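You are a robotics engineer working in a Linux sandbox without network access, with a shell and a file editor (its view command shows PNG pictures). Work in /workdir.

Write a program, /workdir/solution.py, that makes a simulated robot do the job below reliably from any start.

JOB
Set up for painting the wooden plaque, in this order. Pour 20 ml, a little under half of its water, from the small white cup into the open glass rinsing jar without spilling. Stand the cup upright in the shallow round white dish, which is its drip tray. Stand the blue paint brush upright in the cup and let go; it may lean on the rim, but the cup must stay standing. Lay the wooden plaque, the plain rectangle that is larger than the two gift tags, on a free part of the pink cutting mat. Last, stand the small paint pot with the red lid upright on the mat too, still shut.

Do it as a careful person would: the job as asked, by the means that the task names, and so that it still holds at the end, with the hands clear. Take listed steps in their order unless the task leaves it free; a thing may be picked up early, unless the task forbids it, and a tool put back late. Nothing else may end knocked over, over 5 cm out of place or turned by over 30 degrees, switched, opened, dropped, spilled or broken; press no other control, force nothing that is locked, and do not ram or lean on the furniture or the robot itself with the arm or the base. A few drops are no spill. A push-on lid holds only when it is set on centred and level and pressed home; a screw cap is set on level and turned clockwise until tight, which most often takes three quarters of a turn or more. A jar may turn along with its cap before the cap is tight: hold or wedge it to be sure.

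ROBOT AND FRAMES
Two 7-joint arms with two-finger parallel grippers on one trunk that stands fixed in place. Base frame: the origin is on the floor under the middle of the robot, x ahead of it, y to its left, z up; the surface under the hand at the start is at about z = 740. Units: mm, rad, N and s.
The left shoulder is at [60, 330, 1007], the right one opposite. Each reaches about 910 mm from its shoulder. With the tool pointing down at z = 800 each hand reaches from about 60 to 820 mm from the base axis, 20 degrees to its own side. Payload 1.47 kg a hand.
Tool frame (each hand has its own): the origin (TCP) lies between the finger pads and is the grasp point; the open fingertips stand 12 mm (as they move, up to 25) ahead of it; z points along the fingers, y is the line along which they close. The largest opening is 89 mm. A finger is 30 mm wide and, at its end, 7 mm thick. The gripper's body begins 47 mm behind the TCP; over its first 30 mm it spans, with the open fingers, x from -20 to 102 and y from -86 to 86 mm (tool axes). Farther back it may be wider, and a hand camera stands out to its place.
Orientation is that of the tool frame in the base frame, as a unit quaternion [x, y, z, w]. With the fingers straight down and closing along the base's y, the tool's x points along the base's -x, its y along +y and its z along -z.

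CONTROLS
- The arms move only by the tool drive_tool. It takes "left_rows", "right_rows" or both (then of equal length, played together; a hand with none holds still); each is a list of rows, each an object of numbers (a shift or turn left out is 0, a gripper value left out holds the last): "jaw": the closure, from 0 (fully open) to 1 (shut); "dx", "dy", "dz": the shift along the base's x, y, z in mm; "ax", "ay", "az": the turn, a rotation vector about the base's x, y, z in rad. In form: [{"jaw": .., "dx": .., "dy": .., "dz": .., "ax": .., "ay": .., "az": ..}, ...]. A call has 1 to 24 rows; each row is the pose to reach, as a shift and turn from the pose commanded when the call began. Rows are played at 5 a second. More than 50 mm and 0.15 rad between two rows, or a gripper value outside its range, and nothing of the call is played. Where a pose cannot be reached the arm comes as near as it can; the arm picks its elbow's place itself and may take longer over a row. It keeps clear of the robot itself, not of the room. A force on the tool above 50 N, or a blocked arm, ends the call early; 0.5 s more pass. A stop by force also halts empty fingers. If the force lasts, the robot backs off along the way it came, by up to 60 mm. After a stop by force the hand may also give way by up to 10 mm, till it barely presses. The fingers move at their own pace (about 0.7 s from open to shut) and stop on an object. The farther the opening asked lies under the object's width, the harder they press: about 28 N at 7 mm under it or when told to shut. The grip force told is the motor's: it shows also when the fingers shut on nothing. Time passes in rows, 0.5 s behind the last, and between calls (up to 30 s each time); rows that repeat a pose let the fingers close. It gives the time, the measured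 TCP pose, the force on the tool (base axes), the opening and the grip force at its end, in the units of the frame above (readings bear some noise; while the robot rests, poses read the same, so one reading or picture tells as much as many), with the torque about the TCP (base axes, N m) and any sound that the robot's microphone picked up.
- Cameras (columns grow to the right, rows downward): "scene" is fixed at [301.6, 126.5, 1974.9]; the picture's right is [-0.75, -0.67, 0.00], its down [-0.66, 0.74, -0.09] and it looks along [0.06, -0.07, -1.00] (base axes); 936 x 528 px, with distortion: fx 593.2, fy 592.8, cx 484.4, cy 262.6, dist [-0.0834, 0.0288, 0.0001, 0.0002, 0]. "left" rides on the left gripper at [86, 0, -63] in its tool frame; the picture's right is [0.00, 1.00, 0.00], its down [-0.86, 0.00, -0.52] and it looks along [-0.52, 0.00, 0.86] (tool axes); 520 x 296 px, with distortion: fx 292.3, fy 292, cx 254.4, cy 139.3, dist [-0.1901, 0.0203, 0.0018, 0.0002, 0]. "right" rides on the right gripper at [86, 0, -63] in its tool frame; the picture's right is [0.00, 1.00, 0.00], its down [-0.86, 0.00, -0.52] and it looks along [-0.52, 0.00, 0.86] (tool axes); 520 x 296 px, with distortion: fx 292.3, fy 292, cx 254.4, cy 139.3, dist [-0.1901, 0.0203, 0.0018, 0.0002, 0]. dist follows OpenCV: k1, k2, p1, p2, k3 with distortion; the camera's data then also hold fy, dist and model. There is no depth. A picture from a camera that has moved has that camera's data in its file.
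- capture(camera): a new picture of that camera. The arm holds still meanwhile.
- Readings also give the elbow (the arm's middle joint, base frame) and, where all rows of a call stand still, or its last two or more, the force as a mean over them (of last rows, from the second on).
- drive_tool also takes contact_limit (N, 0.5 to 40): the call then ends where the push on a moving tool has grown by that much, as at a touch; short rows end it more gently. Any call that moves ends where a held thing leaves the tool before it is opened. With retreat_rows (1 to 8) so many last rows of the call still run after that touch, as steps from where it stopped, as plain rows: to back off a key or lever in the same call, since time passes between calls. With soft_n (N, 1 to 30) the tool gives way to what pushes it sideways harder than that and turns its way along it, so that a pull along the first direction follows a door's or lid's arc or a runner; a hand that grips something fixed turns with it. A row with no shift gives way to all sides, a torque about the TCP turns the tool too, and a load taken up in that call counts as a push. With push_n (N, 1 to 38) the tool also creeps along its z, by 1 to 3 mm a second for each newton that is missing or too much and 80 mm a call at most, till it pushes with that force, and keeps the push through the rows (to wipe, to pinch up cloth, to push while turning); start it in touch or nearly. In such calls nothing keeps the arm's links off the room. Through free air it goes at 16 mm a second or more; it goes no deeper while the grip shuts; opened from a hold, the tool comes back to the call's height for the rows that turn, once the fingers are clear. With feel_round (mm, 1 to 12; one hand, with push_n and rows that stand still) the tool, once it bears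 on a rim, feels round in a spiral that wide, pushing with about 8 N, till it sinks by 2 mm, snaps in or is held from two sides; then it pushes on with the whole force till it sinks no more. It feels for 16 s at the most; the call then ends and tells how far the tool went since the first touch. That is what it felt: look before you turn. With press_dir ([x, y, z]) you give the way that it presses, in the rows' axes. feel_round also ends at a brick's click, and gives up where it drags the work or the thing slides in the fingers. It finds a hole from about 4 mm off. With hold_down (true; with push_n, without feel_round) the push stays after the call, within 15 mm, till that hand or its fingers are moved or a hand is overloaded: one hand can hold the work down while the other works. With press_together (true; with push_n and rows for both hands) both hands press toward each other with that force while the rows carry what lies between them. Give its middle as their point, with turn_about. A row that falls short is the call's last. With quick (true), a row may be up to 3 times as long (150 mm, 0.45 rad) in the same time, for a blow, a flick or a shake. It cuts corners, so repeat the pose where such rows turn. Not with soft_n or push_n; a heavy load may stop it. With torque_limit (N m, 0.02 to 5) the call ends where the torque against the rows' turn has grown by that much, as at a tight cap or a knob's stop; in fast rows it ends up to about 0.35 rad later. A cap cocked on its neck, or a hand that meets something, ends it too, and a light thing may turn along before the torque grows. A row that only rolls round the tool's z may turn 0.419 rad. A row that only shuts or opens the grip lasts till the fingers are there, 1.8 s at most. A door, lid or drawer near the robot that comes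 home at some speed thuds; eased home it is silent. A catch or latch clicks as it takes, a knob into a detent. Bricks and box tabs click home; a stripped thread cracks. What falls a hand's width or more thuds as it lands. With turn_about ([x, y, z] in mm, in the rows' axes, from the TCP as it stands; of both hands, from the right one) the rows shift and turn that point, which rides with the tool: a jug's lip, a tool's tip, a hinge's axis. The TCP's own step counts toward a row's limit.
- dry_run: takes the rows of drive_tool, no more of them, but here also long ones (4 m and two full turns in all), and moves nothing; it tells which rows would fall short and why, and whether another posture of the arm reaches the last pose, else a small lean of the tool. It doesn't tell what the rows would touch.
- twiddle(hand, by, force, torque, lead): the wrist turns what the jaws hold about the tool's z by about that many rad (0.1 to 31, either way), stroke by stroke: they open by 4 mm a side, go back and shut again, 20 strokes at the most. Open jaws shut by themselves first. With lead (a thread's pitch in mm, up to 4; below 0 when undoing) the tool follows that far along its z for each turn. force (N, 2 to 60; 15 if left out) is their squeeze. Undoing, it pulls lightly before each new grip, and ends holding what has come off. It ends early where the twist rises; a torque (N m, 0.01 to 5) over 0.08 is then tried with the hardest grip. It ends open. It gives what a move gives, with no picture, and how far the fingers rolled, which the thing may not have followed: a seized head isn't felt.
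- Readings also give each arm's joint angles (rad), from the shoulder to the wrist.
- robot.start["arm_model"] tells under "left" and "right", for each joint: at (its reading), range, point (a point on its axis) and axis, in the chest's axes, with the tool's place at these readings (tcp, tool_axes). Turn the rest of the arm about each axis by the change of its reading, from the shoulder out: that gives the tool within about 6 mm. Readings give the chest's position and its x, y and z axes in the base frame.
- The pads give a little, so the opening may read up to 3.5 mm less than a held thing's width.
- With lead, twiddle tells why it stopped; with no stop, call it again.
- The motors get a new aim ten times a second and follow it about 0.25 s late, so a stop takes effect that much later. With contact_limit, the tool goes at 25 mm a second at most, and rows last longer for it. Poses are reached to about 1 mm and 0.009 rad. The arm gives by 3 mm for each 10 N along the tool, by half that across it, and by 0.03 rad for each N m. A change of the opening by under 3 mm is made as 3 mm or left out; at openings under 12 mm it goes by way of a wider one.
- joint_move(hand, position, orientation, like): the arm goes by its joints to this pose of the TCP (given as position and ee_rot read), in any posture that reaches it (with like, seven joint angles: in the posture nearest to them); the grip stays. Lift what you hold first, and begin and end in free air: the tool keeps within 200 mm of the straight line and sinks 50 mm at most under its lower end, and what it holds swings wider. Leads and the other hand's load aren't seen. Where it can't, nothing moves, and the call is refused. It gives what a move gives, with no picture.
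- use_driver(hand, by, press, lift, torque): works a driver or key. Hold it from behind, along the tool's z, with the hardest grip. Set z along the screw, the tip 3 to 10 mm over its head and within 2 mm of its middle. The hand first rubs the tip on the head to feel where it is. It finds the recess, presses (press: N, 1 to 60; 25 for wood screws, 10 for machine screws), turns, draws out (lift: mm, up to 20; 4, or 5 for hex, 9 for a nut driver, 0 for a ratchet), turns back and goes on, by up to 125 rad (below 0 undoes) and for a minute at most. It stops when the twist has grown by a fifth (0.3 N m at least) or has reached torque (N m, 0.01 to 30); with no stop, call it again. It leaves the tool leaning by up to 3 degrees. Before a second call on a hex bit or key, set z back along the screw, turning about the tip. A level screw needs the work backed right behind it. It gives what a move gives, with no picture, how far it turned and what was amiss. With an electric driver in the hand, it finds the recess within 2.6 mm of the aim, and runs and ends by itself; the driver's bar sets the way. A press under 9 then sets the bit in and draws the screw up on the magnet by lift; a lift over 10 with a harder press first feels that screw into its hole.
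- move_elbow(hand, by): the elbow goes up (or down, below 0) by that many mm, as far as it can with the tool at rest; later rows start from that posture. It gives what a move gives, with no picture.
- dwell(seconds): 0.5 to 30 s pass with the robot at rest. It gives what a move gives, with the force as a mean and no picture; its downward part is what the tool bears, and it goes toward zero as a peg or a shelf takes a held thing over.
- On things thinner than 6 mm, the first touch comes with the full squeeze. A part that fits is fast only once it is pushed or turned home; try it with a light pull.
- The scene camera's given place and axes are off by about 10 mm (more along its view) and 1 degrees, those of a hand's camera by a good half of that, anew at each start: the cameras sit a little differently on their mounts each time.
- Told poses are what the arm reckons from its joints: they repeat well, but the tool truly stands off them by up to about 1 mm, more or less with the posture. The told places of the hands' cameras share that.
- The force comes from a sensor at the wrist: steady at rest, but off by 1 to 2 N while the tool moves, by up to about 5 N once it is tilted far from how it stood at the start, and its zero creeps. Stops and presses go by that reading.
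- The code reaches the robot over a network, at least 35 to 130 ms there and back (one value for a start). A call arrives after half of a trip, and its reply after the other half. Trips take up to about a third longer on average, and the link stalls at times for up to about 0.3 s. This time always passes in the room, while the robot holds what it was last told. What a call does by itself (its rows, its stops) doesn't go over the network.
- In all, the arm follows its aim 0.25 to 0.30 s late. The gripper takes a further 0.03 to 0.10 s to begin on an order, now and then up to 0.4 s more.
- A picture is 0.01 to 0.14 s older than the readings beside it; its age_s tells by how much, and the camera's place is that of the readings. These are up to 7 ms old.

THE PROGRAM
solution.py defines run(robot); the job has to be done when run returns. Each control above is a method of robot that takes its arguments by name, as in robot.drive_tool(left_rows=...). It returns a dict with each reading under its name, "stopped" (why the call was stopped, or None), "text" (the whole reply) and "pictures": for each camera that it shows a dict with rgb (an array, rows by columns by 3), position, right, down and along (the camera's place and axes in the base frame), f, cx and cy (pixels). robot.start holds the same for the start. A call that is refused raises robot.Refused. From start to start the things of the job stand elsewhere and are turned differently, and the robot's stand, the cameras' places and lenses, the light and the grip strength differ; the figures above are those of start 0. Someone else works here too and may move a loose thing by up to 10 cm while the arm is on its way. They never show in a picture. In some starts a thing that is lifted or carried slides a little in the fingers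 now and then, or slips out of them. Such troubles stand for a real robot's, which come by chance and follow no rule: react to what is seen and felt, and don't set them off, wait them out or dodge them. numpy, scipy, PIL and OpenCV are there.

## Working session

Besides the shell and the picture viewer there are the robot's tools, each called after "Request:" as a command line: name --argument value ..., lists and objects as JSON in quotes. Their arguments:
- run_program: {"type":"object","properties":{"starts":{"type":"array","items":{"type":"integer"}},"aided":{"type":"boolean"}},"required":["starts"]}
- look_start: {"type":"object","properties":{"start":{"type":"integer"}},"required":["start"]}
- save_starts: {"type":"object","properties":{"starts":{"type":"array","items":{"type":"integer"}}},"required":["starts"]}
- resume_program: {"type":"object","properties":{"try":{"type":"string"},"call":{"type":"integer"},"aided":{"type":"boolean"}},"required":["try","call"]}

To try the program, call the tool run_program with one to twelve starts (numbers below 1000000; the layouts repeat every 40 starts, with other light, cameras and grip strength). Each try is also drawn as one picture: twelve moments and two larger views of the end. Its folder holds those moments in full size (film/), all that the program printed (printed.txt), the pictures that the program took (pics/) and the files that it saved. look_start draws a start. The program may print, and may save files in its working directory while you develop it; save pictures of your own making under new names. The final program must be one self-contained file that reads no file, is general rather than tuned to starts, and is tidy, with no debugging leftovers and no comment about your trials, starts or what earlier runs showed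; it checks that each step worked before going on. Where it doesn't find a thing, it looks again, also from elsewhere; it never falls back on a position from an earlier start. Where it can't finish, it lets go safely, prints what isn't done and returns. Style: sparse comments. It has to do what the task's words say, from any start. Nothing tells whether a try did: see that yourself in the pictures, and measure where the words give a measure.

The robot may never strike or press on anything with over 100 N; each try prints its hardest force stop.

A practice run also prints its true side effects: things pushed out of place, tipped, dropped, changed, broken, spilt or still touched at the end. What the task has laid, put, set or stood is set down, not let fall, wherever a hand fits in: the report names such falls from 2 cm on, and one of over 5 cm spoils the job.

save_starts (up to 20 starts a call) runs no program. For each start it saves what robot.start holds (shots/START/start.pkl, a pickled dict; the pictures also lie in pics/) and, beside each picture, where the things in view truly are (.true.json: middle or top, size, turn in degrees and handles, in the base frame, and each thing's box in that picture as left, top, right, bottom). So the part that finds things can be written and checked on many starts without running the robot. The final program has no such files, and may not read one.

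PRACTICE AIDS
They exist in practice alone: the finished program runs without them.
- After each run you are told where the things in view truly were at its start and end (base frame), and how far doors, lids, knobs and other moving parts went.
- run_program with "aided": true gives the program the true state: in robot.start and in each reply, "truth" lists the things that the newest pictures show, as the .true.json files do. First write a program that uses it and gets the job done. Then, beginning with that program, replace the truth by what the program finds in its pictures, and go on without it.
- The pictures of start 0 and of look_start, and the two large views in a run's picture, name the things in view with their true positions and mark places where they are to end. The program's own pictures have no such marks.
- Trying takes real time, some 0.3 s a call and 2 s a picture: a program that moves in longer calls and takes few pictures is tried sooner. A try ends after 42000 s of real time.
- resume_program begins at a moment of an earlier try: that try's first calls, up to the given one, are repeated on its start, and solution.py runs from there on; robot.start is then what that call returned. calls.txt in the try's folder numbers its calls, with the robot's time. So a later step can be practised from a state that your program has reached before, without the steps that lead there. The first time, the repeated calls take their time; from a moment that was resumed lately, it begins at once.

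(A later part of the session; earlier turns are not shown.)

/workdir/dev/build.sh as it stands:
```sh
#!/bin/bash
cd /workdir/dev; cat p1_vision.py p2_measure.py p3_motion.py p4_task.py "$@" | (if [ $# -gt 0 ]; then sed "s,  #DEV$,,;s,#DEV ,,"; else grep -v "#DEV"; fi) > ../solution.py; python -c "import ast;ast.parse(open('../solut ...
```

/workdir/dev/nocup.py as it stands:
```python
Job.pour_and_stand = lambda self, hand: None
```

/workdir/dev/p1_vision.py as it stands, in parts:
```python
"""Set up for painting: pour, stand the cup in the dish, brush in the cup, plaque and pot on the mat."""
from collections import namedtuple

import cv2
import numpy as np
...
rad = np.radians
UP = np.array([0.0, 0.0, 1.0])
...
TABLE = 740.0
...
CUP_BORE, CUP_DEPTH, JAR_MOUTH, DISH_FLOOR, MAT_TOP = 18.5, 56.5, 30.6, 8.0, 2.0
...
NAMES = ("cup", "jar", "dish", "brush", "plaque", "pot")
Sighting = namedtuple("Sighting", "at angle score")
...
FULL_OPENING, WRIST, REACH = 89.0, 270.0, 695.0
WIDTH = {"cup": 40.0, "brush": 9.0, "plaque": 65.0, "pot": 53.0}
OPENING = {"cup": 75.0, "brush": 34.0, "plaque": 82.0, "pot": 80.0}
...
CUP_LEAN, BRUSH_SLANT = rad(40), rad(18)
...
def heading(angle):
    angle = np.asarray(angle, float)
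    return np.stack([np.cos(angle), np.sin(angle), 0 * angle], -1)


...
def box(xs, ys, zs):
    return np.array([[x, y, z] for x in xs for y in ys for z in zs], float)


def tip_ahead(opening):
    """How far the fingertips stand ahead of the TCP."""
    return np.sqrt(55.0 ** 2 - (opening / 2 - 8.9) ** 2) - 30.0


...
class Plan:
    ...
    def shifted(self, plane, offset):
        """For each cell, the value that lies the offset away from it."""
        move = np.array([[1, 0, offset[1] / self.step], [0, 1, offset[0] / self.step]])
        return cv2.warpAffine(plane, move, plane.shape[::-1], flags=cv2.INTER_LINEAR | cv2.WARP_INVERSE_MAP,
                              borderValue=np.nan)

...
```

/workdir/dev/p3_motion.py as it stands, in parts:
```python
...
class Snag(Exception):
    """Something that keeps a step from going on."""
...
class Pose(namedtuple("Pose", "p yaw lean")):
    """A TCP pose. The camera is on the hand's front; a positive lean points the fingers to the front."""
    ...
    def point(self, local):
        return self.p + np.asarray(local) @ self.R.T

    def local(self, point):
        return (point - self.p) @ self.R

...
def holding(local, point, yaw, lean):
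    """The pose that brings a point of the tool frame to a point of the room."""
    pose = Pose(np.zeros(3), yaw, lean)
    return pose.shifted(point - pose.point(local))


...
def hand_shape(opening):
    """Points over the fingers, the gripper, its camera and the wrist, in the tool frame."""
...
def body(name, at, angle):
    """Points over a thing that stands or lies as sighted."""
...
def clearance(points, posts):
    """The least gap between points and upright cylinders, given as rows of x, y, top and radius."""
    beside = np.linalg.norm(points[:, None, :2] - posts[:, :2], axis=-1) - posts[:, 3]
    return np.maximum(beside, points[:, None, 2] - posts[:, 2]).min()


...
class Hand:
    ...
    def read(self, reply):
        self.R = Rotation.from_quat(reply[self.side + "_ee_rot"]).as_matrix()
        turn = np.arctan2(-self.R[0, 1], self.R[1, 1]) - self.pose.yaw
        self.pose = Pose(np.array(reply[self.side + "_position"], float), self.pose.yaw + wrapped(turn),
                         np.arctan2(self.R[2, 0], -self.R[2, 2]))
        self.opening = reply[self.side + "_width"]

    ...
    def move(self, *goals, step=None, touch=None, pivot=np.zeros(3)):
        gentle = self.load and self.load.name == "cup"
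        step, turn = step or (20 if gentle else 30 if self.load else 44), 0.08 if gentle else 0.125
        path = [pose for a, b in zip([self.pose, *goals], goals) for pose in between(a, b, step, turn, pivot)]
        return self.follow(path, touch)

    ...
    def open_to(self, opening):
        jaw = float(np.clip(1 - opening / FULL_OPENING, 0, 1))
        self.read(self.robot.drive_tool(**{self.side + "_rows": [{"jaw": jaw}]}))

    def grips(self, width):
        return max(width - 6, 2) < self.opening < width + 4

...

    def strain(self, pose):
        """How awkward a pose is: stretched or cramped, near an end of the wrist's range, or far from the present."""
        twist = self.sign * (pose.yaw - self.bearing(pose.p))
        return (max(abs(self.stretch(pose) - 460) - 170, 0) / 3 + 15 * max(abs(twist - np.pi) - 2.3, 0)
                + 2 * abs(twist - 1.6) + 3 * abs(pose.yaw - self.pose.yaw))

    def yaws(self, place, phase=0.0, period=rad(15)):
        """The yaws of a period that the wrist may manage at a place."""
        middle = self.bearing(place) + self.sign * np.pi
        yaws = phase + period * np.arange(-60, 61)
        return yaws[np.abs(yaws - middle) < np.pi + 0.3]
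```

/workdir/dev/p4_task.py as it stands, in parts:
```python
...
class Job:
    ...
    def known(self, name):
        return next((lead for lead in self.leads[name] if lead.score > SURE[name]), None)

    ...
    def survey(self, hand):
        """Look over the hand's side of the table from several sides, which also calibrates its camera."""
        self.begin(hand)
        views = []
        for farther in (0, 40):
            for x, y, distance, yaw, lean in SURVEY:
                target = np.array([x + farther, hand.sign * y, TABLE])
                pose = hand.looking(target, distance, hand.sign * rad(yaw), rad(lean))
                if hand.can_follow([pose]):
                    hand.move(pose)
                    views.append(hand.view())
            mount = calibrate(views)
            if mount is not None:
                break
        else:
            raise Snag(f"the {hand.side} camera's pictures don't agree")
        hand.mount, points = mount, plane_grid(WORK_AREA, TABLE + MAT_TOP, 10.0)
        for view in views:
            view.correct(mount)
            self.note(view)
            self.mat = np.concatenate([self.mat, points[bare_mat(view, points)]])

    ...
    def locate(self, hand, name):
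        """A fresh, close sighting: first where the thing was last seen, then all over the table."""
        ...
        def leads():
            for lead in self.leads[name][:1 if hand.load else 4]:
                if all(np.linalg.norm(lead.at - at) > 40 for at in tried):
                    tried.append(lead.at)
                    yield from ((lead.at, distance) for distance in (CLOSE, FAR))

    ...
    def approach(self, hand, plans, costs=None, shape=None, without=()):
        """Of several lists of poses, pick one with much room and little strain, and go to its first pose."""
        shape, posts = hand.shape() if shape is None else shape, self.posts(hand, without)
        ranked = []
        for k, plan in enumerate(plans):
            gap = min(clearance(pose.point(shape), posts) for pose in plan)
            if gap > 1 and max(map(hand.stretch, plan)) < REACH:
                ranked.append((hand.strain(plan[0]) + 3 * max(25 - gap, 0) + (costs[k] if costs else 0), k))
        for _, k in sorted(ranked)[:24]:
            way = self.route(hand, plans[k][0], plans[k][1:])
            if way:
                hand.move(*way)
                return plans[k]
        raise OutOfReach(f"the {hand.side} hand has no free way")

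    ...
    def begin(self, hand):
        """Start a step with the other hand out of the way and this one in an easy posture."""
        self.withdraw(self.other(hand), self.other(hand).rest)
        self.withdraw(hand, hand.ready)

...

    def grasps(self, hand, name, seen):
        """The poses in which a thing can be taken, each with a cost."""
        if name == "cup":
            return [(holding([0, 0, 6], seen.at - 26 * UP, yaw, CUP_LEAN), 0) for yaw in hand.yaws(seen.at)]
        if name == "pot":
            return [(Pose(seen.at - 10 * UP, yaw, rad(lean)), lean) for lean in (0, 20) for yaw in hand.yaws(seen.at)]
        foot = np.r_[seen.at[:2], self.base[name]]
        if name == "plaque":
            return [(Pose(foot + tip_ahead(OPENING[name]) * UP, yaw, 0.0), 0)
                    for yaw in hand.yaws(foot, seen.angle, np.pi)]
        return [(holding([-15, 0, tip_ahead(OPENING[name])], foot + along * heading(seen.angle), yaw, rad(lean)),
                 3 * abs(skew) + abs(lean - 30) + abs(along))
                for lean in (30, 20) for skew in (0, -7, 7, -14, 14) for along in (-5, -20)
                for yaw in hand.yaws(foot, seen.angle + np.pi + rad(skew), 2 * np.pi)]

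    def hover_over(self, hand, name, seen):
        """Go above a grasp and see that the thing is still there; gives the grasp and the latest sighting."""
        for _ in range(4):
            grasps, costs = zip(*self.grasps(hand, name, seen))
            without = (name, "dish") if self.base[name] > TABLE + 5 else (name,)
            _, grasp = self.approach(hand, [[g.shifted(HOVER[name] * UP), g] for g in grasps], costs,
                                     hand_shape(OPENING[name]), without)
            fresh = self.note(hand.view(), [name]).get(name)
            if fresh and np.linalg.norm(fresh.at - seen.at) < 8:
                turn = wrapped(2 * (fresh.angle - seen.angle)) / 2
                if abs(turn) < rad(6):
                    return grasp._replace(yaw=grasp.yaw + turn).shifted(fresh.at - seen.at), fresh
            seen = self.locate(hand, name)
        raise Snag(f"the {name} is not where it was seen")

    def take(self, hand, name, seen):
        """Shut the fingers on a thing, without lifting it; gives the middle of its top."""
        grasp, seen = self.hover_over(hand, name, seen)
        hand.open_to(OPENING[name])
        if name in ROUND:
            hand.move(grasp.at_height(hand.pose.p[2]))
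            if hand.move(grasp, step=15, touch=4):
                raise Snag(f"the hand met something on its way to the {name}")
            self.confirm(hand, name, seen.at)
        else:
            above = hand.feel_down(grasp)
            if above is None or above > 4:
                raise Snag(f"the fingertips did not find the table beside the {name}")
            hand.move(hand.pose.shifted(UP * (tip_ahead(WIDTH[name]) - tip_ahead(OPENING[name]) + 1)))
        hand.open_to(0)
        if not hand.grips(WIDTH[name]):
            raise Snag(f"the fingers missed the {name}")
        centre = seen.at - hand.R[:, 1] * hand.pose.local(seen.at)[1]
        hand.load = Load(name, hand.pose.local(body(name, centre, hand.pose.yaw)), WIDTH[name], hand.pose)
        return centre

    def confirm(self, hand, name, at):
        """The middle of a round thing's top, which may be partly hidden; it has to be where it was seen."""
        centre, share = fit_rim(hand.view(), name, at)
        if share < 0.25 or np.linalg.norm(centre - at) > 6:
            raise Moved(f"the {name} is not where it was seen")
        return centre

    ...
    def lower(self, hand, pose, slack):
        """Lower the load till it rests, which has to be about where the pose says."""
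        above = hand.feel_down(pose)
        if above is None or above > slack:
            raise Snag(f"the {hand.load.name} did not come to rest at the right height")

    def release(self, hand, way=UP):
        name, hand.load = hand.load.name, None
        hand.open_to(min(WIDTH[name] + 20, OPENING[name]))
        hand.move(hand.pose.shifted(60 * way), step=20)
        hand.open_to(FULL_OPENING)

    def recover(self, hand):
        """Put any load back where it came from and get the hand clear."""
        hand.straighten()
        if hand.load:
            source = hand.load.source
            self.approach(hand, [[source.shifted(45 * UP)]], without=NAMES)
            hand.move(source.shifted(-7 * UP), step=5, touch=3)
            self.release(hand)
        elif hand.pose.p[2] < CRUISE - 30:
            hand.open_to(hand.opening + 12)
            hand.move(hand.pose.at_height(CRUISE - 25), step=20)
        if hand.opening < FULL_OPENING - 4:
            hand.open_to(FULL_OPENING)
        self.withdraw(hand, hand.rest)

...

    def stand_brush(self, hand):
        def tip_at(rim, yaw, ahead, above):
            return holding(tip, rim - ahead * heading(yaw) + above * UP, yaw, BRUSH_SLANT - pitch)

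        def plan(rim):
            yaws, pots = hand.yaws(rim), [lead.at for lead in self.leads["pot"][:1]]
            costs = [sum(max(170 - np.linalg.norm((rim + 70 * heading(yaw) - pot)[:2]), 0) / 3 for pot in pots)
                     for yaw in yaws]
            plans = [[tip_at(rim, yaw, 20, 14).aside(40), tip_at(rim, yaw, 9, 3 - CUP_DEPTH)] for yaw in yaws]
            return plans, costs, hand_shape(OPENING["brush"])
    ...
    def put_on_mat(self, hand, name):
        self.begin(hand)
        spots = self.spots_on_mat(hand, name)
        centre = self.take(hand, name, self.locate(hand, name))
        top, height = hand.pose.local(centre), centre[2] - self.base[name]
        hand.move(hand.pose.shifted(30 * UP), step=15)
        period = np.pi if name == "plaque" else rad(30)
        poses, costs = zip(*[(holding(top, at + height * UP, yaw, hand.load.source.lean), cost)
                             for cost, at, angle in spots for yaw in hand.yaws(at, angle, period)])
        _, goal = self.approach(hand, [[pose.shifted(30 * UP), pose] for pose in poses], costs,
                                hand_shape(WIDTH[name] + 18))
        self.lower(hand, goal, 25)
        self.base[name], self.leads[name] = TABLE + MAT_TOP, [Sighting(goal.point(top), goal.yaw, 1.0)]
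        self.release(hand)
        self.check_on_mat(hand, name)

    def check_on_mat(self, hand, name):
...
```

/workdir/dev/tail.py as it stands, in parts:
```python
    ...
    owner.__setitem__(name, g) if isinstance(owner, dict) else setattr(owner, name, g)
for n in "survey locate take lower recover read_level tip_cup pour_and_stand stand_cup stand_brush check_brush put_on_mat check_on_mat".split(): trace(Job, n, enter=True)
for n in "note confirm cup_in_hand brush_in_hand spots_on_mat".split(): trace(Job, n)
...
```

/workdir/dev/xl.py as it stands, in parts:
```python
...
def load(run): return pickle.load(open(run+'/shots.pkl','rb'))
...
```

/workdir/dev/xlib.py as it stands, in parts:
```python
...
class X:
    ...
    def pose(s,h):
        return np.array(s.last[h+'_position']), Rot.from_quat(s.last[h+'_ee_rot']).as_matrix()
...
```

```bash
cd /workdir/dev && python - <<'E'
s=open('p4_task.py').read()
s=s.replace('''            gap = min(clearance(pose.point(shape), posts) for pose in plan)
            if gap > 1 and max(map(hand.stretch, plan)) < REACH:
''','''            gap = hand.room(plan, shape, posts)
            if gap > 1:
''')
a=s.index("    def grasps(self"); b=s.index("    def hover_over(")
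s=s[:a]+'''    def grasps(self, hand, name, seen, anyhow=False):
        """The poses in which a thing can be taken, each with a cost."""
        if name == "cup":
            return [(holding([0, 0, 6], seen.at - 26 * UP, yaw, CUP_LEAN), 0) for yaw in hand.yaws(seen.at)]
        if name == "pot":
            return [(Pose(seen.at - 10 * UP, yaw, rad(lean)), lean) for lean in (0, 20) for yaw in hand.yaws(seen.at)]
        if name == "plaque":
            period, choices = np.pi, product((0, -20, 20, -36, 36), (0, 20, -20), [0])
        elif anyhow:
            period, choices = np.pi, product((0, -35, 35, -65, 65), (0, 20, -20), [0])
        else:
            period, choices = 2 * np.pi, product((-5, -20), (30, 20), (0, -7, 7, -14, 14))
        foot, choices = np.r_[seen.at[:2], self.base[name]], np.array(list(choices))
        return [(holding([-15 * np.sign(lean), 0, tip_ahead(OPENING[name])], foot + along * heading(seen.angle),
                         yaw, rad(lean)), np.abs([along, lean, skew] - choices[0]) @ [1, 1, 3])
                for along, lean, skew in choices for yaw in hand.yaws(foot, seen.angle + np.pi + rad(skew), period)]

'''+s[b:]
s=s.replace("def hover_over(self, hand, name, seen):","def hover_over(self, hand, name, seen, anyhow):").replace("zip(*self.grasps(hand, name, seen))","zip(*self.grasps(hand, name, seen, anyhow))")
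s=s.replace("def take(self, hand, name, seen):","def take(self, hand, name, seen, anyhow=False):").replace("self.hover_over(hand, name, seen)","self.hover_over(hand, name, seen, anyhow)")
s=s.replace('''            self.confirm(hand, name, seen.at)
        else:''','''            if name == "cup":
                self.confirm(hand, name, seen.at)
        else:''')
s=s.replace('''    def recover(self, hand):''','''    def move_to(self, hand, centre, places, period):
        """Set a thing just taken down at one of the places: a cost, the middle of its top and a yaw, up to a period."""
        name, top, lean = hand.load.name, hand.pose.local(centre), hand.pose.lean
        hand.move(hand.pose.shifted(30 * UP), step=15)
        poses, costs = zip(*[(holding(top, at, yaw, lean), cost)
                             for cost, at, angle in places for yaw in hand.yaws(at, angle, period)])
        _, goal = self.approach(hand, [[pose.shifted(30 * UP), pose] for pose in poses], costs,
                                hand_shape(WIDTH[name] + 18))
        self.lower(hand, goal, 25)
        self.leads[name] = [Sighting(goal.point(top), goal.yaw, 1.0)]
        self.release(hand)

    def recover(self, hand):''')
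a=s.index('''        top, height = hand.pose.local(centre), centre[2] - self.base[name]'''); b=s.index("        self.check_on_mat(hand, name)")
s=s[:a]+'''        height = (centre[2] - self.base[name]) * UP
        self.move_to(hand, centre, [(cost, at + height, angle) for cost, at, angle in spots],
                     np.pi if name == "plaque" else rad(30))
        self.base[name] = TABLE + MAT_TOP
'''+s[b:]
s=s.replace('''    def stand_brush(self, hand):
''','''    def shift_brush(self, hand):
        """Lay the brush, which lies badly for the right hand, a little way off among the other things."""
        self.begin(hand)
        seen = self.locate(hand, "brush")
        points = np.concatenate([body(name, *lead[:2]) for name in NAMES if (lead := self.known(name))])
        posts, shape = self.posts(self.right, ["brush"])[1:], hand_shape(OPENING["brush"])
        moves = [(np.linalg.norm(shift) / 4 + 15 * abs(turn), seen.at + shift, turn)
                 for shift in box(*[range(-140, 141, 28)] * 2, [0]) for turn in rad(np.arange(-150, 181, 30))]

        def suits(place):
            brush = body("brush", *place[:2])
            return (np.all((brush > points.min(0) - 1) & (brush < points.max(0) + 1)) and clearance(brush, posts) > 25
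                    and any(self.right.room([grasp.shifted(130 * UP), grasp], shape, posts) > 15
                            for grasp, cost in self.grasps(self.right, "brush", place) if not cost))

        places = list(islice((move for move in sorted(moves, key=lambda move: move[0])
                              if suits(seen._replace(at=move[1], angle=seen.angle + move[2]))), 16))
        if not places:
            raise Snag("there is no better place for the brush")
        centre = self.take(hand, "brush", seen, anyhow=True)
        self.move_to(hand, centre, [(cost, at, hand.pose.yaw + turn) for cost, at, turn in places], 2 * np.pi)

    def take_brush(self):
        self.begin(self.right)
        self.known("cup") or self.locate(self.right, "cup")
        return self.take(self.right, "brush", self.locate(self.right, "brush"))

    def stand_brush(self, helper):
''')
s=s.replace('''        self.begin(hand)
        self.handle = None
        self.known("cup") or self.locate(hand, "cup")
        centre = self.take(hand, "brush", self.locate(hand, "brush"))
''','''        hand, self.handle = self.right, None
        try:
            centre = self.take_brush()
        except OutOfReach:
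            self.shift_brush(helper)
            centre = self.take_brush()
''')
open('p4_task.py','w').write(s)
s=open('p3_motion.py').read()
s=s.replace('''    def strain(self, pose):''','''    def room(self, poses, shape, posts):
        """The least gap that the poses leave to the posts; none if they overstretch the arm."""
        if max(map(self.stretch, poses)) > REACH:
            return 0.0
        return min(clearance(pose.point(shape), posts) for pose in poses)

    def strain(self, pose):''')
open('p3_motion.py','w').write(s)
s=open('p1_vision.py').read()
s=s.replace("from collections import namedtuple\n","from collections import namedtuple\nfrom itertools import islice, product\n")
open('p1_vision.py','w').write(s)
s=open('tail.py').read()
s=s.replace("stand_brush check_brush","shift_brush stand_brush check_brush")
open('tail.py','w').write(s)
E
./build.sh nocup.py tail.py; python -V
```

```text
Python 3.13.15
```

Request:
run_program --starts '[5,0,7,9]' --aided true

```text
start 5: the program ran to its end; ended at 289 s after 194 calls; force stops 0; side effects: none; picture: runs/017_start5/film.png
truly, at the start (base frame, mm): cup of clean water middle [430.0, -453.0, 770.0], turned 117.0 degrees; rinsing jar middle [303.0, -178.0, 782.0], turned 19.0 degrees; bead dish middle [420.0, -250.0, 752.0], turned -90.0 degrees; paint brush middle [216.0, -122.0, 745.0], turned -101.0 degrees; water cup top [430.0, -453.0, 744.0], turned 117.0 degrees; wooden plaque middle [333.0, 394.0, 743.0], turned -139.0 degrees; pink cutting mat top [650.0, 250.0, 742.0], turned -90.0 degrees; paint pot middle [410.0, -50.0, 760.0], turned -90.0 degrees; wooden gift tag middle [515.0, -250.0, 741.0], turned -96.0 degrees; paint pot lid middle [410.0,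 -50.0, 776.0], turned -90.0 degrees; wooden gift tag middle [510.0, -345.0, 741.0], turned -85.0 degrees; paper folding stick middle [535.0, -125.0, 743.0], turned -4.0 degrees; glue stick cap middle [655.0, -115.0, 816.0], turned -90.0 degrees; paper strip middle [550.0, -14.0, 740.0], its own corners [[452.0, 22.0, 740.0], [645.0, -60.0, 740.0], [649.0, -51.0, 740.0], [456.0, 31.0, 740.0]], 100% lying open; glue stick middle [655.0, -115.0, 778.0], turned -90.0 degrees; eraser middle [650.0, -190.0, 745.0], turned -22.0 degrees
truly, at the end (base frame, mm): cup of clean water middle [430.0, -453.0, 770.0], turned 117.0 degrees; rinsing jar middle [303.0, -178.0, 782.0], turned 19.0 degrees; bead dish middle [420.0, -250.0, 752.0], turned -90.0 degrees; paint brush middle [430.0, -427.0, 827.0], turned -89.0 degrees; water cup top [430.0, -453.0, 744.0], turned 117.0 degrees; wooden plaque middle [570.0, 92.0, 745.0], turned -180.0 degrees; pink cutting mat top [650.0, 250.0, 742.0], turned -90.0 degrees; paint pot middle [538.0, 368.0, 762.0], turned -90.0 degrees; perforated card middle [545.0, 685.0, 742.0], its own corners [[467.0, 782.0, 740.0], [474.0, 582.0, 740.0], [624.0, 588.0, 740.0], [617.0, 787.0, 740.0]], 100% lying open; paint pot lid middle [538.0, 368.0, 778.0], turned -90.0 degrees; wooden gift tag middle [510.0, -345.0, 741.0], turned -85.0 degrees
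truly, parts that move: punch drawer slides from 0 (shut) to 92 (open) mm: 0 at the start, 0 to 0 on the way, 0 at the end
Setback: the brush slipped out of the fingers
Setback: the plaque slipped out of the fingers
Done; about 0.0 ml poured.

start 0: the program ran to its end; ended at 240 s after 174 calls; force stops 1, the hardest at 50 N; side effects: none; picture: runs/017_start0/film.png
truly, at the start (base frame, mm): cup of clean water middle [316.0, -384.0, 770.0], turned 141.0 degrees; rinsing jar middle [350.0, -24.0, 782.0], turned 100.0 degrees; bead dish middle [520.0, -200.0, 752.0], turned -90.0 degrees; paint brush middle [360.0, 177.0, 745.0], turned -148.0 degrees; water cup top [316.0, -384.0, 744.0], turned 141.0 degrees; wooden plaque middle [391.0, 422.0, 743.0], turned 37.0 degrees; pink cutting mat top [750.0, 300.0, 742.0], turned -90.0 degrees; paint pot middle [510.0, 0.0, 760.0], turned -90.0 degrees; paint pot lid middle [510.0, 0.0, 776.0], turned -90.0 degrees; wooden gift tag middle [615.0, -200.0, 741.0], turned -96.0 degrees; wooden gift tag middle [610.0, -295.0, 741.0], turned -85.0 degrees; paper folding stick middle [635.0, -75.0, 743.0], turned -4.0 degrees; paper strip middle [650.0, 36.0, 740.0], its own corners [[552.0, 72.0, 740.0], [745.0, -10.0, 740.0], [749.0, -1.0, 740.0], [556.0, 81.0, 740.0]], 100% lying open; glue stick cap middle [755.0, -65.0, 816.0], turned -90.0 degrees
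truly, at the end (base frame, mm): cup of clean water middle [316.0, -384.0, 770.0], turned 142.0 degrees; rinsing jar middle [350.0, -24.0, 782.0], turned 100.0 degrees; bead dish middle [520.0, -200.0, 752.0], turned -90.0 degrees; paint brush middle [323.0, -408.0, 828.0], turned 104.0 degrees; water cup top [316.0, -384.0, 744.0], turned 142.0 degrees; wooden plaque middle [671.0, 140.0, 745.0], turned 1.0 degrees; pink cutting mat top [750.0, 300.0, 742.0], turned -90.0 degrees; paint pot middle [638.0, 419.0, 762.0], turned -90.0 degrees
truly, parts that move: punch drawer slides from 0 (shut) to 92 (open) mm: 0 at the start, 0 to 0 on the way, 0 at the end
Setback: the fingers missed the plaque
Done; about 0.0 ml poured.

start 7: the program ran to its end; ended at 198 s after 141 calls; force stops 0; side effects: none; picture: runs/017_start7/film.png
truly, at the start (base frame, mm): cup of clean water middle [443.0, -328.0, 770.0], turned 48.0 degrees; rinsing jar middle [291.0, -105.0, 782.0], turned -13.0 degrees; bead dish middle [479.0, -164.0, 752.0], turned 2.0 degrees; paint brush middle [359.0, 190.0, 745.0], turned 43.0 degrees; water cup top [443.0, -328.0, 744.0], turned 48.0 degrees; wooden plaque middle [425.0, 391.0, 743.0], turned -24.0 degrees; pink cutting mat top [700.0, 300.0, 742.0], turned -90.0 degrees; paint pot middle [460.0, 0.0, 760.0], turned -90.0 degrees; paint pot lid middle [460.0, 0.0, 776.0], turned -90.0 degrees; wooden gift tag middle [565.0, -200.0, 741.0], turned -96.0 degrees; paper folding stick middle [585.0, -75.0, 743.0], turned -4.0 degrees
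truly, at the end (base frame, mm): cup of clean water middle [443.0, -328.0, 770.0], turned 48.0 degrees; rinsing jar middle [291.0, -105.0, 782.0], turned -13.0 degrees; bead dish middle [479.0, -164.0, 752.0], turned 2.0 degrees; paint brush middle [425.0, -346.0, 828.0], turned 44.0 degrees; water cup top [443.0, -328.0, 744.0], turned 48.0 degrees; wooden plaque middle [619.0, 140.0, 745.0], turned 0.0 degrees; pink cutting mat top [700.0, 300.0, 742.0], turned -90.0 degrees; paint pot middle [586.0, 421.0, 762.0], turned -90.0 degrees; paint pot lid middle [586.0, 421.0, 778.0], turned -90.0 degrees
Done; about 0.0 ml poured.

start 9: the program ran to its end; ended at 231 s after 174 calls; force stops 0; side effects: none; picture: runs/017_start9/film.png
truly, at the start (base frame, mm): cup of clean water middle [449.0, -352.0, 770.0], turned 177.0 degrees; rinsing jar middle [289.0, 124.0, 782.0], turned 7.0 degrees; bead dish middle [470.0, -200.0, 752.0], turned -90.0 degrees; paint brush middle [339.0, -71.0, 745.0], turned -141.0 degrees; water cup top [449.0, -352.0, 744.0], turned 177.0 degrees; wooden plaque middle [446.0, 158.0, 743.0], turned -99.0 degrees; pink cutting mat top [700.0, 300.0, 742.0], turned -90.0 degrees; paint pot middle [460.0, 0.0, 760.0], turned -90.0 degrees; paint pot lid middle [460.0, 0.0, 776.0], turned -90.0 degrees
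truly, at the end (base frame, mm): cup of clean water middle [449.0, -352.0, 770.0], turned 177.0 degrees; rinsing jar middle [289.0, 124.0, 782.0], turned 7.0 degrees; bead dish middle [470.0, -200.0, 752.0], turned -90.0 degrees; paint brush middle [468.0, -369.0, 828.0], turned 136.0 degrees; water cup top [449.0, -352.0, 744.0], turned 177.0 degrees; wooden plaque middle [618.0, 140.0, 745.0], turned 0.0 degrees; pink cutting mat top [700.0, 300.0, 742.0], turned -90.0 degrees; paint pot middle [587.0, 419.0, 762.0], turned -105.0 degrees; paint pot lid middle [587.0, 419.0, 778.0], turned -105.0 degrees
truly, parts that move: punch drawer slides from 0 (shut) to 92 (open) mm: 0 at the start, 0 to 0 on the way, 0 at the end
Setback: the fingers missed the plaque
Done; about 0.0 ml poured.
```

```bash
cd /workdir/runs && echo S5; cut -c1-200 017_start5/log.txt | grep -v "note(\|approach =" | grep -B9 -A3 "slipped" | grep -v "^--" | cut -c1-190 | head -50; echo; grep "pic.*@" 017_start5/log.txt | cut -c1-150;  echo S0; cut -c1-260 017_start0/log.txt | grep -v "note(\|approach =" | grep -B12 -A22 "take( L plaque.*missed"; grep "pic.*@" 017_start0/log.txt | cut -c1-150
```

```text
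S5
  95.1   drive R 7 4 [ 219.4 -103.   776.3] w 34.0 j [ 1.3  0.1 -0.2  2.5 -0.1  1.   2.9] 
  96.8   drive R 6 3 [ 219.1 -103.2  769.1] w 34.0 j [ 1.4  0.2 -0.3  2.5 -0.1  1.   2.9] F [0.0, 0.0, 0.6] stopped in row 5 (right hand): the force on the tool changed by as much as was ask
  97.6   drive R 1  [ 219.3 -103.1  769.9] w 34.0 j [ 1.4  0.2 -0.3  2.5 -0.1  1.   2.9] 
  98.6   drive R 1  [ 219.3 -103.1  769.9] w 8.9 j [ 1.4  0.2 -0.3  2.5 -0.1  1.   2.9] 
  98.6  < take = [ 215.8 -121.3  744.5]
  98.6   pic 14 right
  98.6   brush_in_fingers = [[83.5 -0.  77.9] 1.04 27.06]
  98.6  brush_in_hand( R) = [[83.5 -0.  77.9] 1.04]
 100.2  drive R 3  [ 219.6 -103.   800.6] w 0.0 j [ 1.4  0.1 -0.3  2.5 -0.1  1.1  2.9] F [0.1, -0.2, 0.0] stopped in row 3 (right hand): the held thing left the tool; the commanded pose is n
 100.2 !! stand_brush( R) Snag('the brush slipped out of the fingers')
 100.2 > recover( L)
 101.2  dwell R 0  [ 219.6 -103.1  800.4] w 0.0 j [ 1.4  0.1 -0.3  2.5 -0.1  1.1  2.9] 
 101.2 > recover( R)
 179.9   pic 27 left
 181.3   drive L 1  [333.4 393.7 844. ] w 81.8 j [-0.3 -0.5  0.1  2.9  0.1  0.7  0.4] 
 182.1   drive L 1  [333.4 393.7 844. ] w 81.8 j [-0.3 -0.5  0.1  2.9  0.1  0.7  0.4] 
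 186.0   drive L 9 4 [333.3 394.7 762.7] w 81.8 j [-0.3 -0.1  0.1  2.9  0.   0.4  0.5] 
 187.7   drive L 6 3 [333.7 394.9 754.7] w 81.8 j [-0.3 -0.1  0.1  2.9  0.   0.3  0.5] F [-0.1, -0.1, 0.6] stopped in row 5 (left hand): the force on the tool changed by as much as was asked
 188.5   drive L 1  [333.4 395.1 760.3] w 81.8 j [-0.3 -0.1  0.1  2.9  0.   0.3  0.5] 
 190.3   drive L 1  [333.6 395.1 760.5] w 64.7 j [-0.3 -0.1  0.1  2.9  0.   0.3  0.5] 
 190.3  < take = [333.3 394.8 746. ]
 191.7  drive L 3  [333.7 395.  791.1] w 28.4 j [-0.3 -0.3  0.1  2.9  0.1  0.5  0.5] F [0.0, -0.3, 0.0] stopped in row 3 (left hand): the held thing left the tool; the commanded pose is now 
 191.7 !! put_on_mat( L plaque) Snag('the plaque slipped out of the fingers')
 191.7 > recover( L)
 192.8  dwell R 0  [ 290.1 -580.  1056.9] w 88.8 j [-0.8 -0.5 -0.   2.2 -0.   1.4 -2. ] 
 193.8  drive L 1  [333.7 395.  791.1] w 11.9 j [-0.3 -0.3  0.1  2.9  0.1  0.5  0.5] 

 119.0   pic 15 right paint brush@[ 213. -117.  745.] tilt44 yaw-102.0
 138.6   pic 17 right paint brush@[ 213. -117.  745.] tilt42 yaw-102.0 rel[-8.3 -0.3 24.4]
 139.9   pic 18 right paint brush@[ 212. -117.  775.] tilt42 yaw-102.0 rel[-8.2  0.4 25.2]
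 144.3   pic 19 right paint brush@[ 390. -444.  901.] tilt78 yaw-90.0 rel[-8.4  0.8 24. ]
 149.4   pic 21 right paint brush@[ 430. -434.  833.] tilt77 yaw-89.0 rel[-7.7  0.  24.4]
 156.4   pic 22 right paint brush@[ 430. -427.  827.] tilt70 yaw-89.0
 206.8   pic 28 left wooden plaque@[327. 402. 743.] tilt0 yaw-139.0
 243.1   pic 32 left wooden plaque@[570.  92. 745.] tilt0 yaw-180.0
 283.5   pic 37 left paint pot lid@[538. 368. 778.] tilt0 yaw-90.0
S0
 126.2    drive L 12  [378.1 430.2 883. ] w 88.8 j [ 0.3 -0.7 -0.8  2.8 -0.3  0.6 -0.7] 
 126.2   pic 23 left
 126.2  < locate = S([391.  422.3 746. ] a37 s1.00)
 126.2  > take( L plaque S([391.  422.3 746. ] a37 s1.00))
 129.9    drive L 11  [391.8 423.2 844.4] w 88.8 j [ 0.1 -0.2 -0.4  2.7 -0.1  0.7  0.5] 
 129.9   pic 24 left
 131.2   drive L 1  [391.4 423.2 844.6] w 82.0 j [ 0.1 -0.2 -0.4  2.7 -0.1  0.7  0.5] 
 132.0   drive L 1  [391.4 421.7 844.4] w 82.0 j [ 0.1 -0.2 -0.4  2.7 -0.1  0.7  0.5] 
 135.8   drive L 9 4 [391.3 422.8 762.6] w 82.0 j [ 0.1  0.1 -0.4  2.7  0.1  0.4  0.3] 
 137.5   drive L 6 3 [391.8 422.  755.2] w 82.0 j [ 0.1  0.1 -0.4  2.7  0.1  0.4  0.3] F [-0.2, 0.3, 0.8] stopped in row 5 (left hand): the force on the tool changed by as much as was asked; the c 
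 138.3   drive L 1  [391.3 421.7 760.3] w 82.0 j [ 0.1  0.1 -0.4  2.7  0.1  0.4  0.3] 
 139.6   drive L 1  [391.6 421.9 764.4] w 0.0 j [ 0.1  0.  -0.4  2.7  0.   0.4  0.4] F [0.3, -0.4, 1.3] stopped in row 1 (left hand): the force on the tool passed its limit at 50 N (the readings 
 139.6  !! take( L plaque S([391.  422.3 746. ] a37 s1.00)) Snag('the fingers missed the plaque')
 139.6 !! put_on_mat( L plaque) Snag('the fingers missed the plaque')
 139.6 > recover( L)
 140.7  dwell R 0  [ 289.5 -580.2 1056.7] w 88.8 j [-0.8 -0.5 -0.   2.2 -0.   1.4 -2. ] 
 141.7  drive L 1  [391.6 422.6 765.3] w 11.6 j [ 0.1  0.  -0.4  2.7  0.   0.4  0.4] 
 143.1  drive L 4  [391.3 422.6 844.2] w 12.0 j [ 0.1 -0.2 -0.4  2.7 -0.1  0.7  0.5] 
 144.5  drive L 1  [391.4 422.6 844. ] w 88.8 j [ 0.1 -0.2 -0.4  2.7 -0.1  0.7  0.5] 
 145.9   drive L 4  [ 392.3  422.2 1014.1] w 88.8 j [ 0.1 -0.5 -0.3  2.3 -0.1  1.3  0.5] 
 149.6  joint L 0  [ 290.2  579.6 1056.5] w 88.8 j [-0.8 -0.5 -0.   2.2 -0.   1.4 -2. ] 
 149.6 > recover( R)
 150.6  dwell R 0  [ 289.4 -580.2 1056.7] w 88.8 j [-0.8 -0.5 -0.   2.2 -0.   1.4 -2. ] 
 150.6 > put_on_mat( L plaque)
 152.5  joint L 0  [ 399.9  268.8 1047.4] w 88.8 j [ 0.2 -0.5 -0.   2.2 -0.   1.4 -1.6] 
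 155.7    drive L 12  [ 672.   144.  1013.6] w 88.8 j [ 0.3  0.4  0.   1.5  0.1  1.  -0.3] 
 155.7   pic 25 left wooden plaque@[477. 437. 743.] tilt0 yaw39.0
 158.3    drive L 9  [ 671.   178.9 1013.9] w 88.8 j [ 0.4  0.4 -0.2  1.5 -0.1  1.1  0.9] 
 158.3   pic 26 left
 158.3  spots_on_mat( L plaque) = [8..[74.89 [658. 116. 742.] 0.00]]
 158.3  > locate( L plaque)
 161.5    drive L 12  [378.  429.5 883.2] w 88.8 j [ 0.3 -0.7 -0.8  2.8 -0.3  0.6 -0.7] 
 161.5   pic 27 left
 164.0    drive L 5  [ 403.3  417.  1020.8] w 88.8 j [ 0.3 -0.8 -0.6  2.5 -0.2  1.  -0.6] 
 164.0   pic 28 left
  92.6   pic 15 right paint brush@[360. 177. 775.] tilt1 yaw-148.0 rel[-8.4 -0.1 23.3]
  97.9   pic 16 right paint brush@[ 356. -381.  901.] tilt71 yaw105.0 rel[-7.4  0.2 22.7]
 102.7   pic 18 right paint brush@[ 322. -400.  833.] tilt74 yaw105.0 rel[-7.3  0.4 22.5]
 109.9   pic 19 right paint brush@[ 323. -408.  828.] tilt64 yaw104.0
 155.7   pic 25 left wooden plaque@[477. 437. 743.] tilt0 yaw39.0
 194.9   pic 31 left wooden plaque@[671. 140. 745.] tilt0 yaw1.0
 232.6   pic 36 left paint pot lid@[638. 419. 778.] tilt0 yaw-90.0
```

```bash
cd /workdir/dev && python - <<'E'
s=open('p4_task.py').read()
s=s.replace("tip_ahead(WIDTH[name]) - tip_ahead(OPENING[name]) + 1)))\n        hand.open_to(0)","tip_ahead(WIDTH[name]) - tip_ahead(OPENING[name]) + 1)))\n        hand.open_to(WIDTH[name] - 9)")
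open('p4_task.py','w').write(s)
s=open('p3_motion.py').read()
s=s.replace("max(width - 6, 2) < self.opening","width - 5.5 < self.opening")
open('p3_motion.py','w').write(s)
open('cuponly.py','w').write('Job.stand_brush = lambda self, hand: None\nJob.put_on_mat = lambda self, hand, name: None\nSHORTFALL = 12\n')
E
./build.sh cuponly.py tail.py
```

```text
(no output)
```

Request:
run_program --starts '[0,1,2]' --aided true

```text
start 0: the program ran to its end; ended at 135 s after 96 calls; force stops 0; side effects: none; picture: runs/018_start0/film.png
truly, at the start (base frame, mm): cup of clean water middle [316.0, -384.0, 770.0], turned 141.0 degrees; rinsing jar middle [350.0, -24.0, 782.0], turned 100.0 degrees; bead dish middle [520.0, -200.0, 752.0], turned -90.0 degrees; paint brush middle [360.0, 177.0, 745.0], turned -148.0 degrees; water cup top [316.0, -384.0, 744.0], turned 141.0 degrees; wooden plaque middle [391.0, 422.0, 743.0], turned 37.0 degrees; pink cutting mat top [750.0, 300.0, 742.0], turned -90.0 degrees; paint pot middle [510.0, 0.0, 760.0], turned -90.0 degrees; paint pot lid middle [510.0, 0.0, 776.0], turned -90.0 degrees; wooden gift tag middle [615.0, -200.0, 741.0], turned -96.0 degrees; wooden gift tag middle [610.0, -295.0, 741.0], turned -85.0 degrees; paper folding stick middle [635.0, -75.0, 743.0], turned -4.0 degrees; paper strip middle [650.0, 36.0, 740.0], its own corners [[552.0, 72.0, 740.0], [745.0, -10.0, 740.0], [749.0, -1.0, 740.0], [556.0, 81.0, 740.0]], 100% lying open; glue stick cap middle [755.0, -65.0, 816.0], turned -90.0 degrees
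truly, at the end (base frame, mm): cup of clean water middle [521.0, -201.0, 778.0], turned 141.0 degrees; rinsing jar middle [350.0, -24.0, 782.0], turned 100.0 degrees; bead dish middle [520.0, -200.0, 752.0], turned -90.0 degrees; paint brush middle [360.0, 177.0, 745.0], turned -148.0 degrees; water cup top [521.0, -201.0, 752.0], turned 141.0 degrees; wooden plaque middle [391.0, 422.0, 743.0], turned 37.0 degrees; pink cutting mat top [750.0, 300.0, 742.0], turned -90.0 degrees; paint pot middle [510.0, 0.0, 760.0], turned -90.0 degrees
Done; about 16.8 ml poured.

start 1: the program ran to its end; ended at 133 s after 96 calls; force stops 0; side effects: none; picture: runs/018_start1/film.png
truly, at the start (base frame, mm): cup of clean water middle [392.0, -383.0, 770.0], turned -157.0 degrees; rinsing jar middle [266.0, -26.0, 782.0], turned 114.0 degrees; bead dish middle [457.0, -273.0, 752.0], turned -91.0 degrees; paint brush middle [396.0, 71.0, 745.0], turned 5.0 degrees; water cup top [392.0, -383.0, 744.0], turned -157.0 degrees; wooden plaque middle [468.0, 259.0, 743.0], turned 154.0 degrees; pink cutting mat top [700.0, 300.0, 742.0], turned -90.0 degrees; paint pot middle [460.0, 0.0, 760.0], turned -90.0 degrees; paint pot lid middle [460.0, 0.0, 776.0], turned -90.0 degrees; wooden gift tag middle [565.0, -200.0, 741.0], turned -96.0 degrees; paper strip middle [600.0, 36.0, 740.0], its own corners [[502.0, 72.0, 740.0], [695.0, -10.0, 740.0], [699.0, -1.0, 740.0], [506.0, 81.0, 740.0]], 100% lying open; wooden gift tag middle [560.0, -295.0, 741.0], turned -85.0 degrees; paper folding stick middle [585.0, -75.0, 743.0], turned -4.0 degrees; glue stick cap middle [705.0, -65.0, 816.0], turned -90.0 degrees; glue stick middle [705.0, -65.0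, 778.0], turned -90.0 degrees; eraser middle [700.0, -140.0, 745.0], turned -22.0 degrees
truly, at the end (base frame, mm): cup of clean water middle [457.0, -274.0, 778.0], turned -142.0 degrees; rinsing jar middle [266.0, -26.0, 782.0], turned 114.0 degrees; bead dish middle [457.0, -273.0, 752.0], turned -91.0 degrees; paint brush middle [396.0, 71.0, 745.0], turned 5.0 degrees; water cup top [457.0, -274.0, 752.0], turned -142.0 degrees; wooden plaque middle [468.0, 259.0, 743.0], turned 154.0 degrees; pink cutting mat top [700.0, 300.0, 742.0], turned -90.0 degrees; paint pot middle [460.0, 0.0, 760.0], turned -90.0 degrees
Done; about 17.4 ml poured.

start 2: the program ran to its end; ended at 131 s after 96 calls; force stops 0; side effects: none; picture: runs/018_start2/film.png
truly, at the start (base frame, mm): cup of clean water middle [372.0, -347.0, 770.0], turned 160.0 degrees; rinsing jar middle [247.0, -26.0, 782.0], turned -59.0 degrees; bead dish middle [332.0, -225.0, 752.0], turned 136.0 degrees; paint brush middle [218.0, 167.0, 745.0], turned 84.0 degrees; water cup top [372.0, -347.0, 744.0], turned 160.0 degrees; wooden plaque middle [320.0, 115.0, 743.0], turned -120.0 degrees; pink cutting mat top [650.0, 350.0, 742.0], turned -90.0 degrees; paint pot middle [410.0, 50.0, 760.0], turned -90.0 degrees; paint pot lid middle [410.0, 50.0, 776.0], turned -90.0 degrees; wooden gift tag middle [510.0, -245.0, 741.0], turned -85.0 degrees; wooden gift tag middle [515.0, -150.0, 741.0], turned -96.0 degrees; paper strip middle [550.0, 86.0, 740.0], its own corners [[452.0, 122.0, 740.0], [645.0, 40.0, 740.0], [649.0, 49.0, 740.0], [456.0, 131.0, 740.0]], 100% lying open; green-backed scouring sponge middle [630.0, -375.0, 756.0]; paper folding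 stick middle [535.0, -25.0, 743.0], turned -4.0 degrees; glue stick cap middle [655.0, -15.0, 816.0], turned -90.0 degrees
truly, at the end (base frame, mm): cup of clean water middle [332.0, -224.0, 778.0], turned 173.0 degrees; rinsing jar middle [247.0, -26.0, 782.0], turned -59.0 degrees; bead dish middle [332.0, -225.0, 752.0], turned 136.0 degrees; paint brush middle [218.0, 167.0, 745.0], turned 84.0 degrees; water cup top [332.0, -224.0, 752.0], turned 173.0 degrees; wooden plaque middle [320.0, 115.0, 743.0], turned -120.0 degrees; pink cutting mat top [650.0, 350.0, 742.0], turned -90.0 degrees
Done; about 17.3 ml poured.
```

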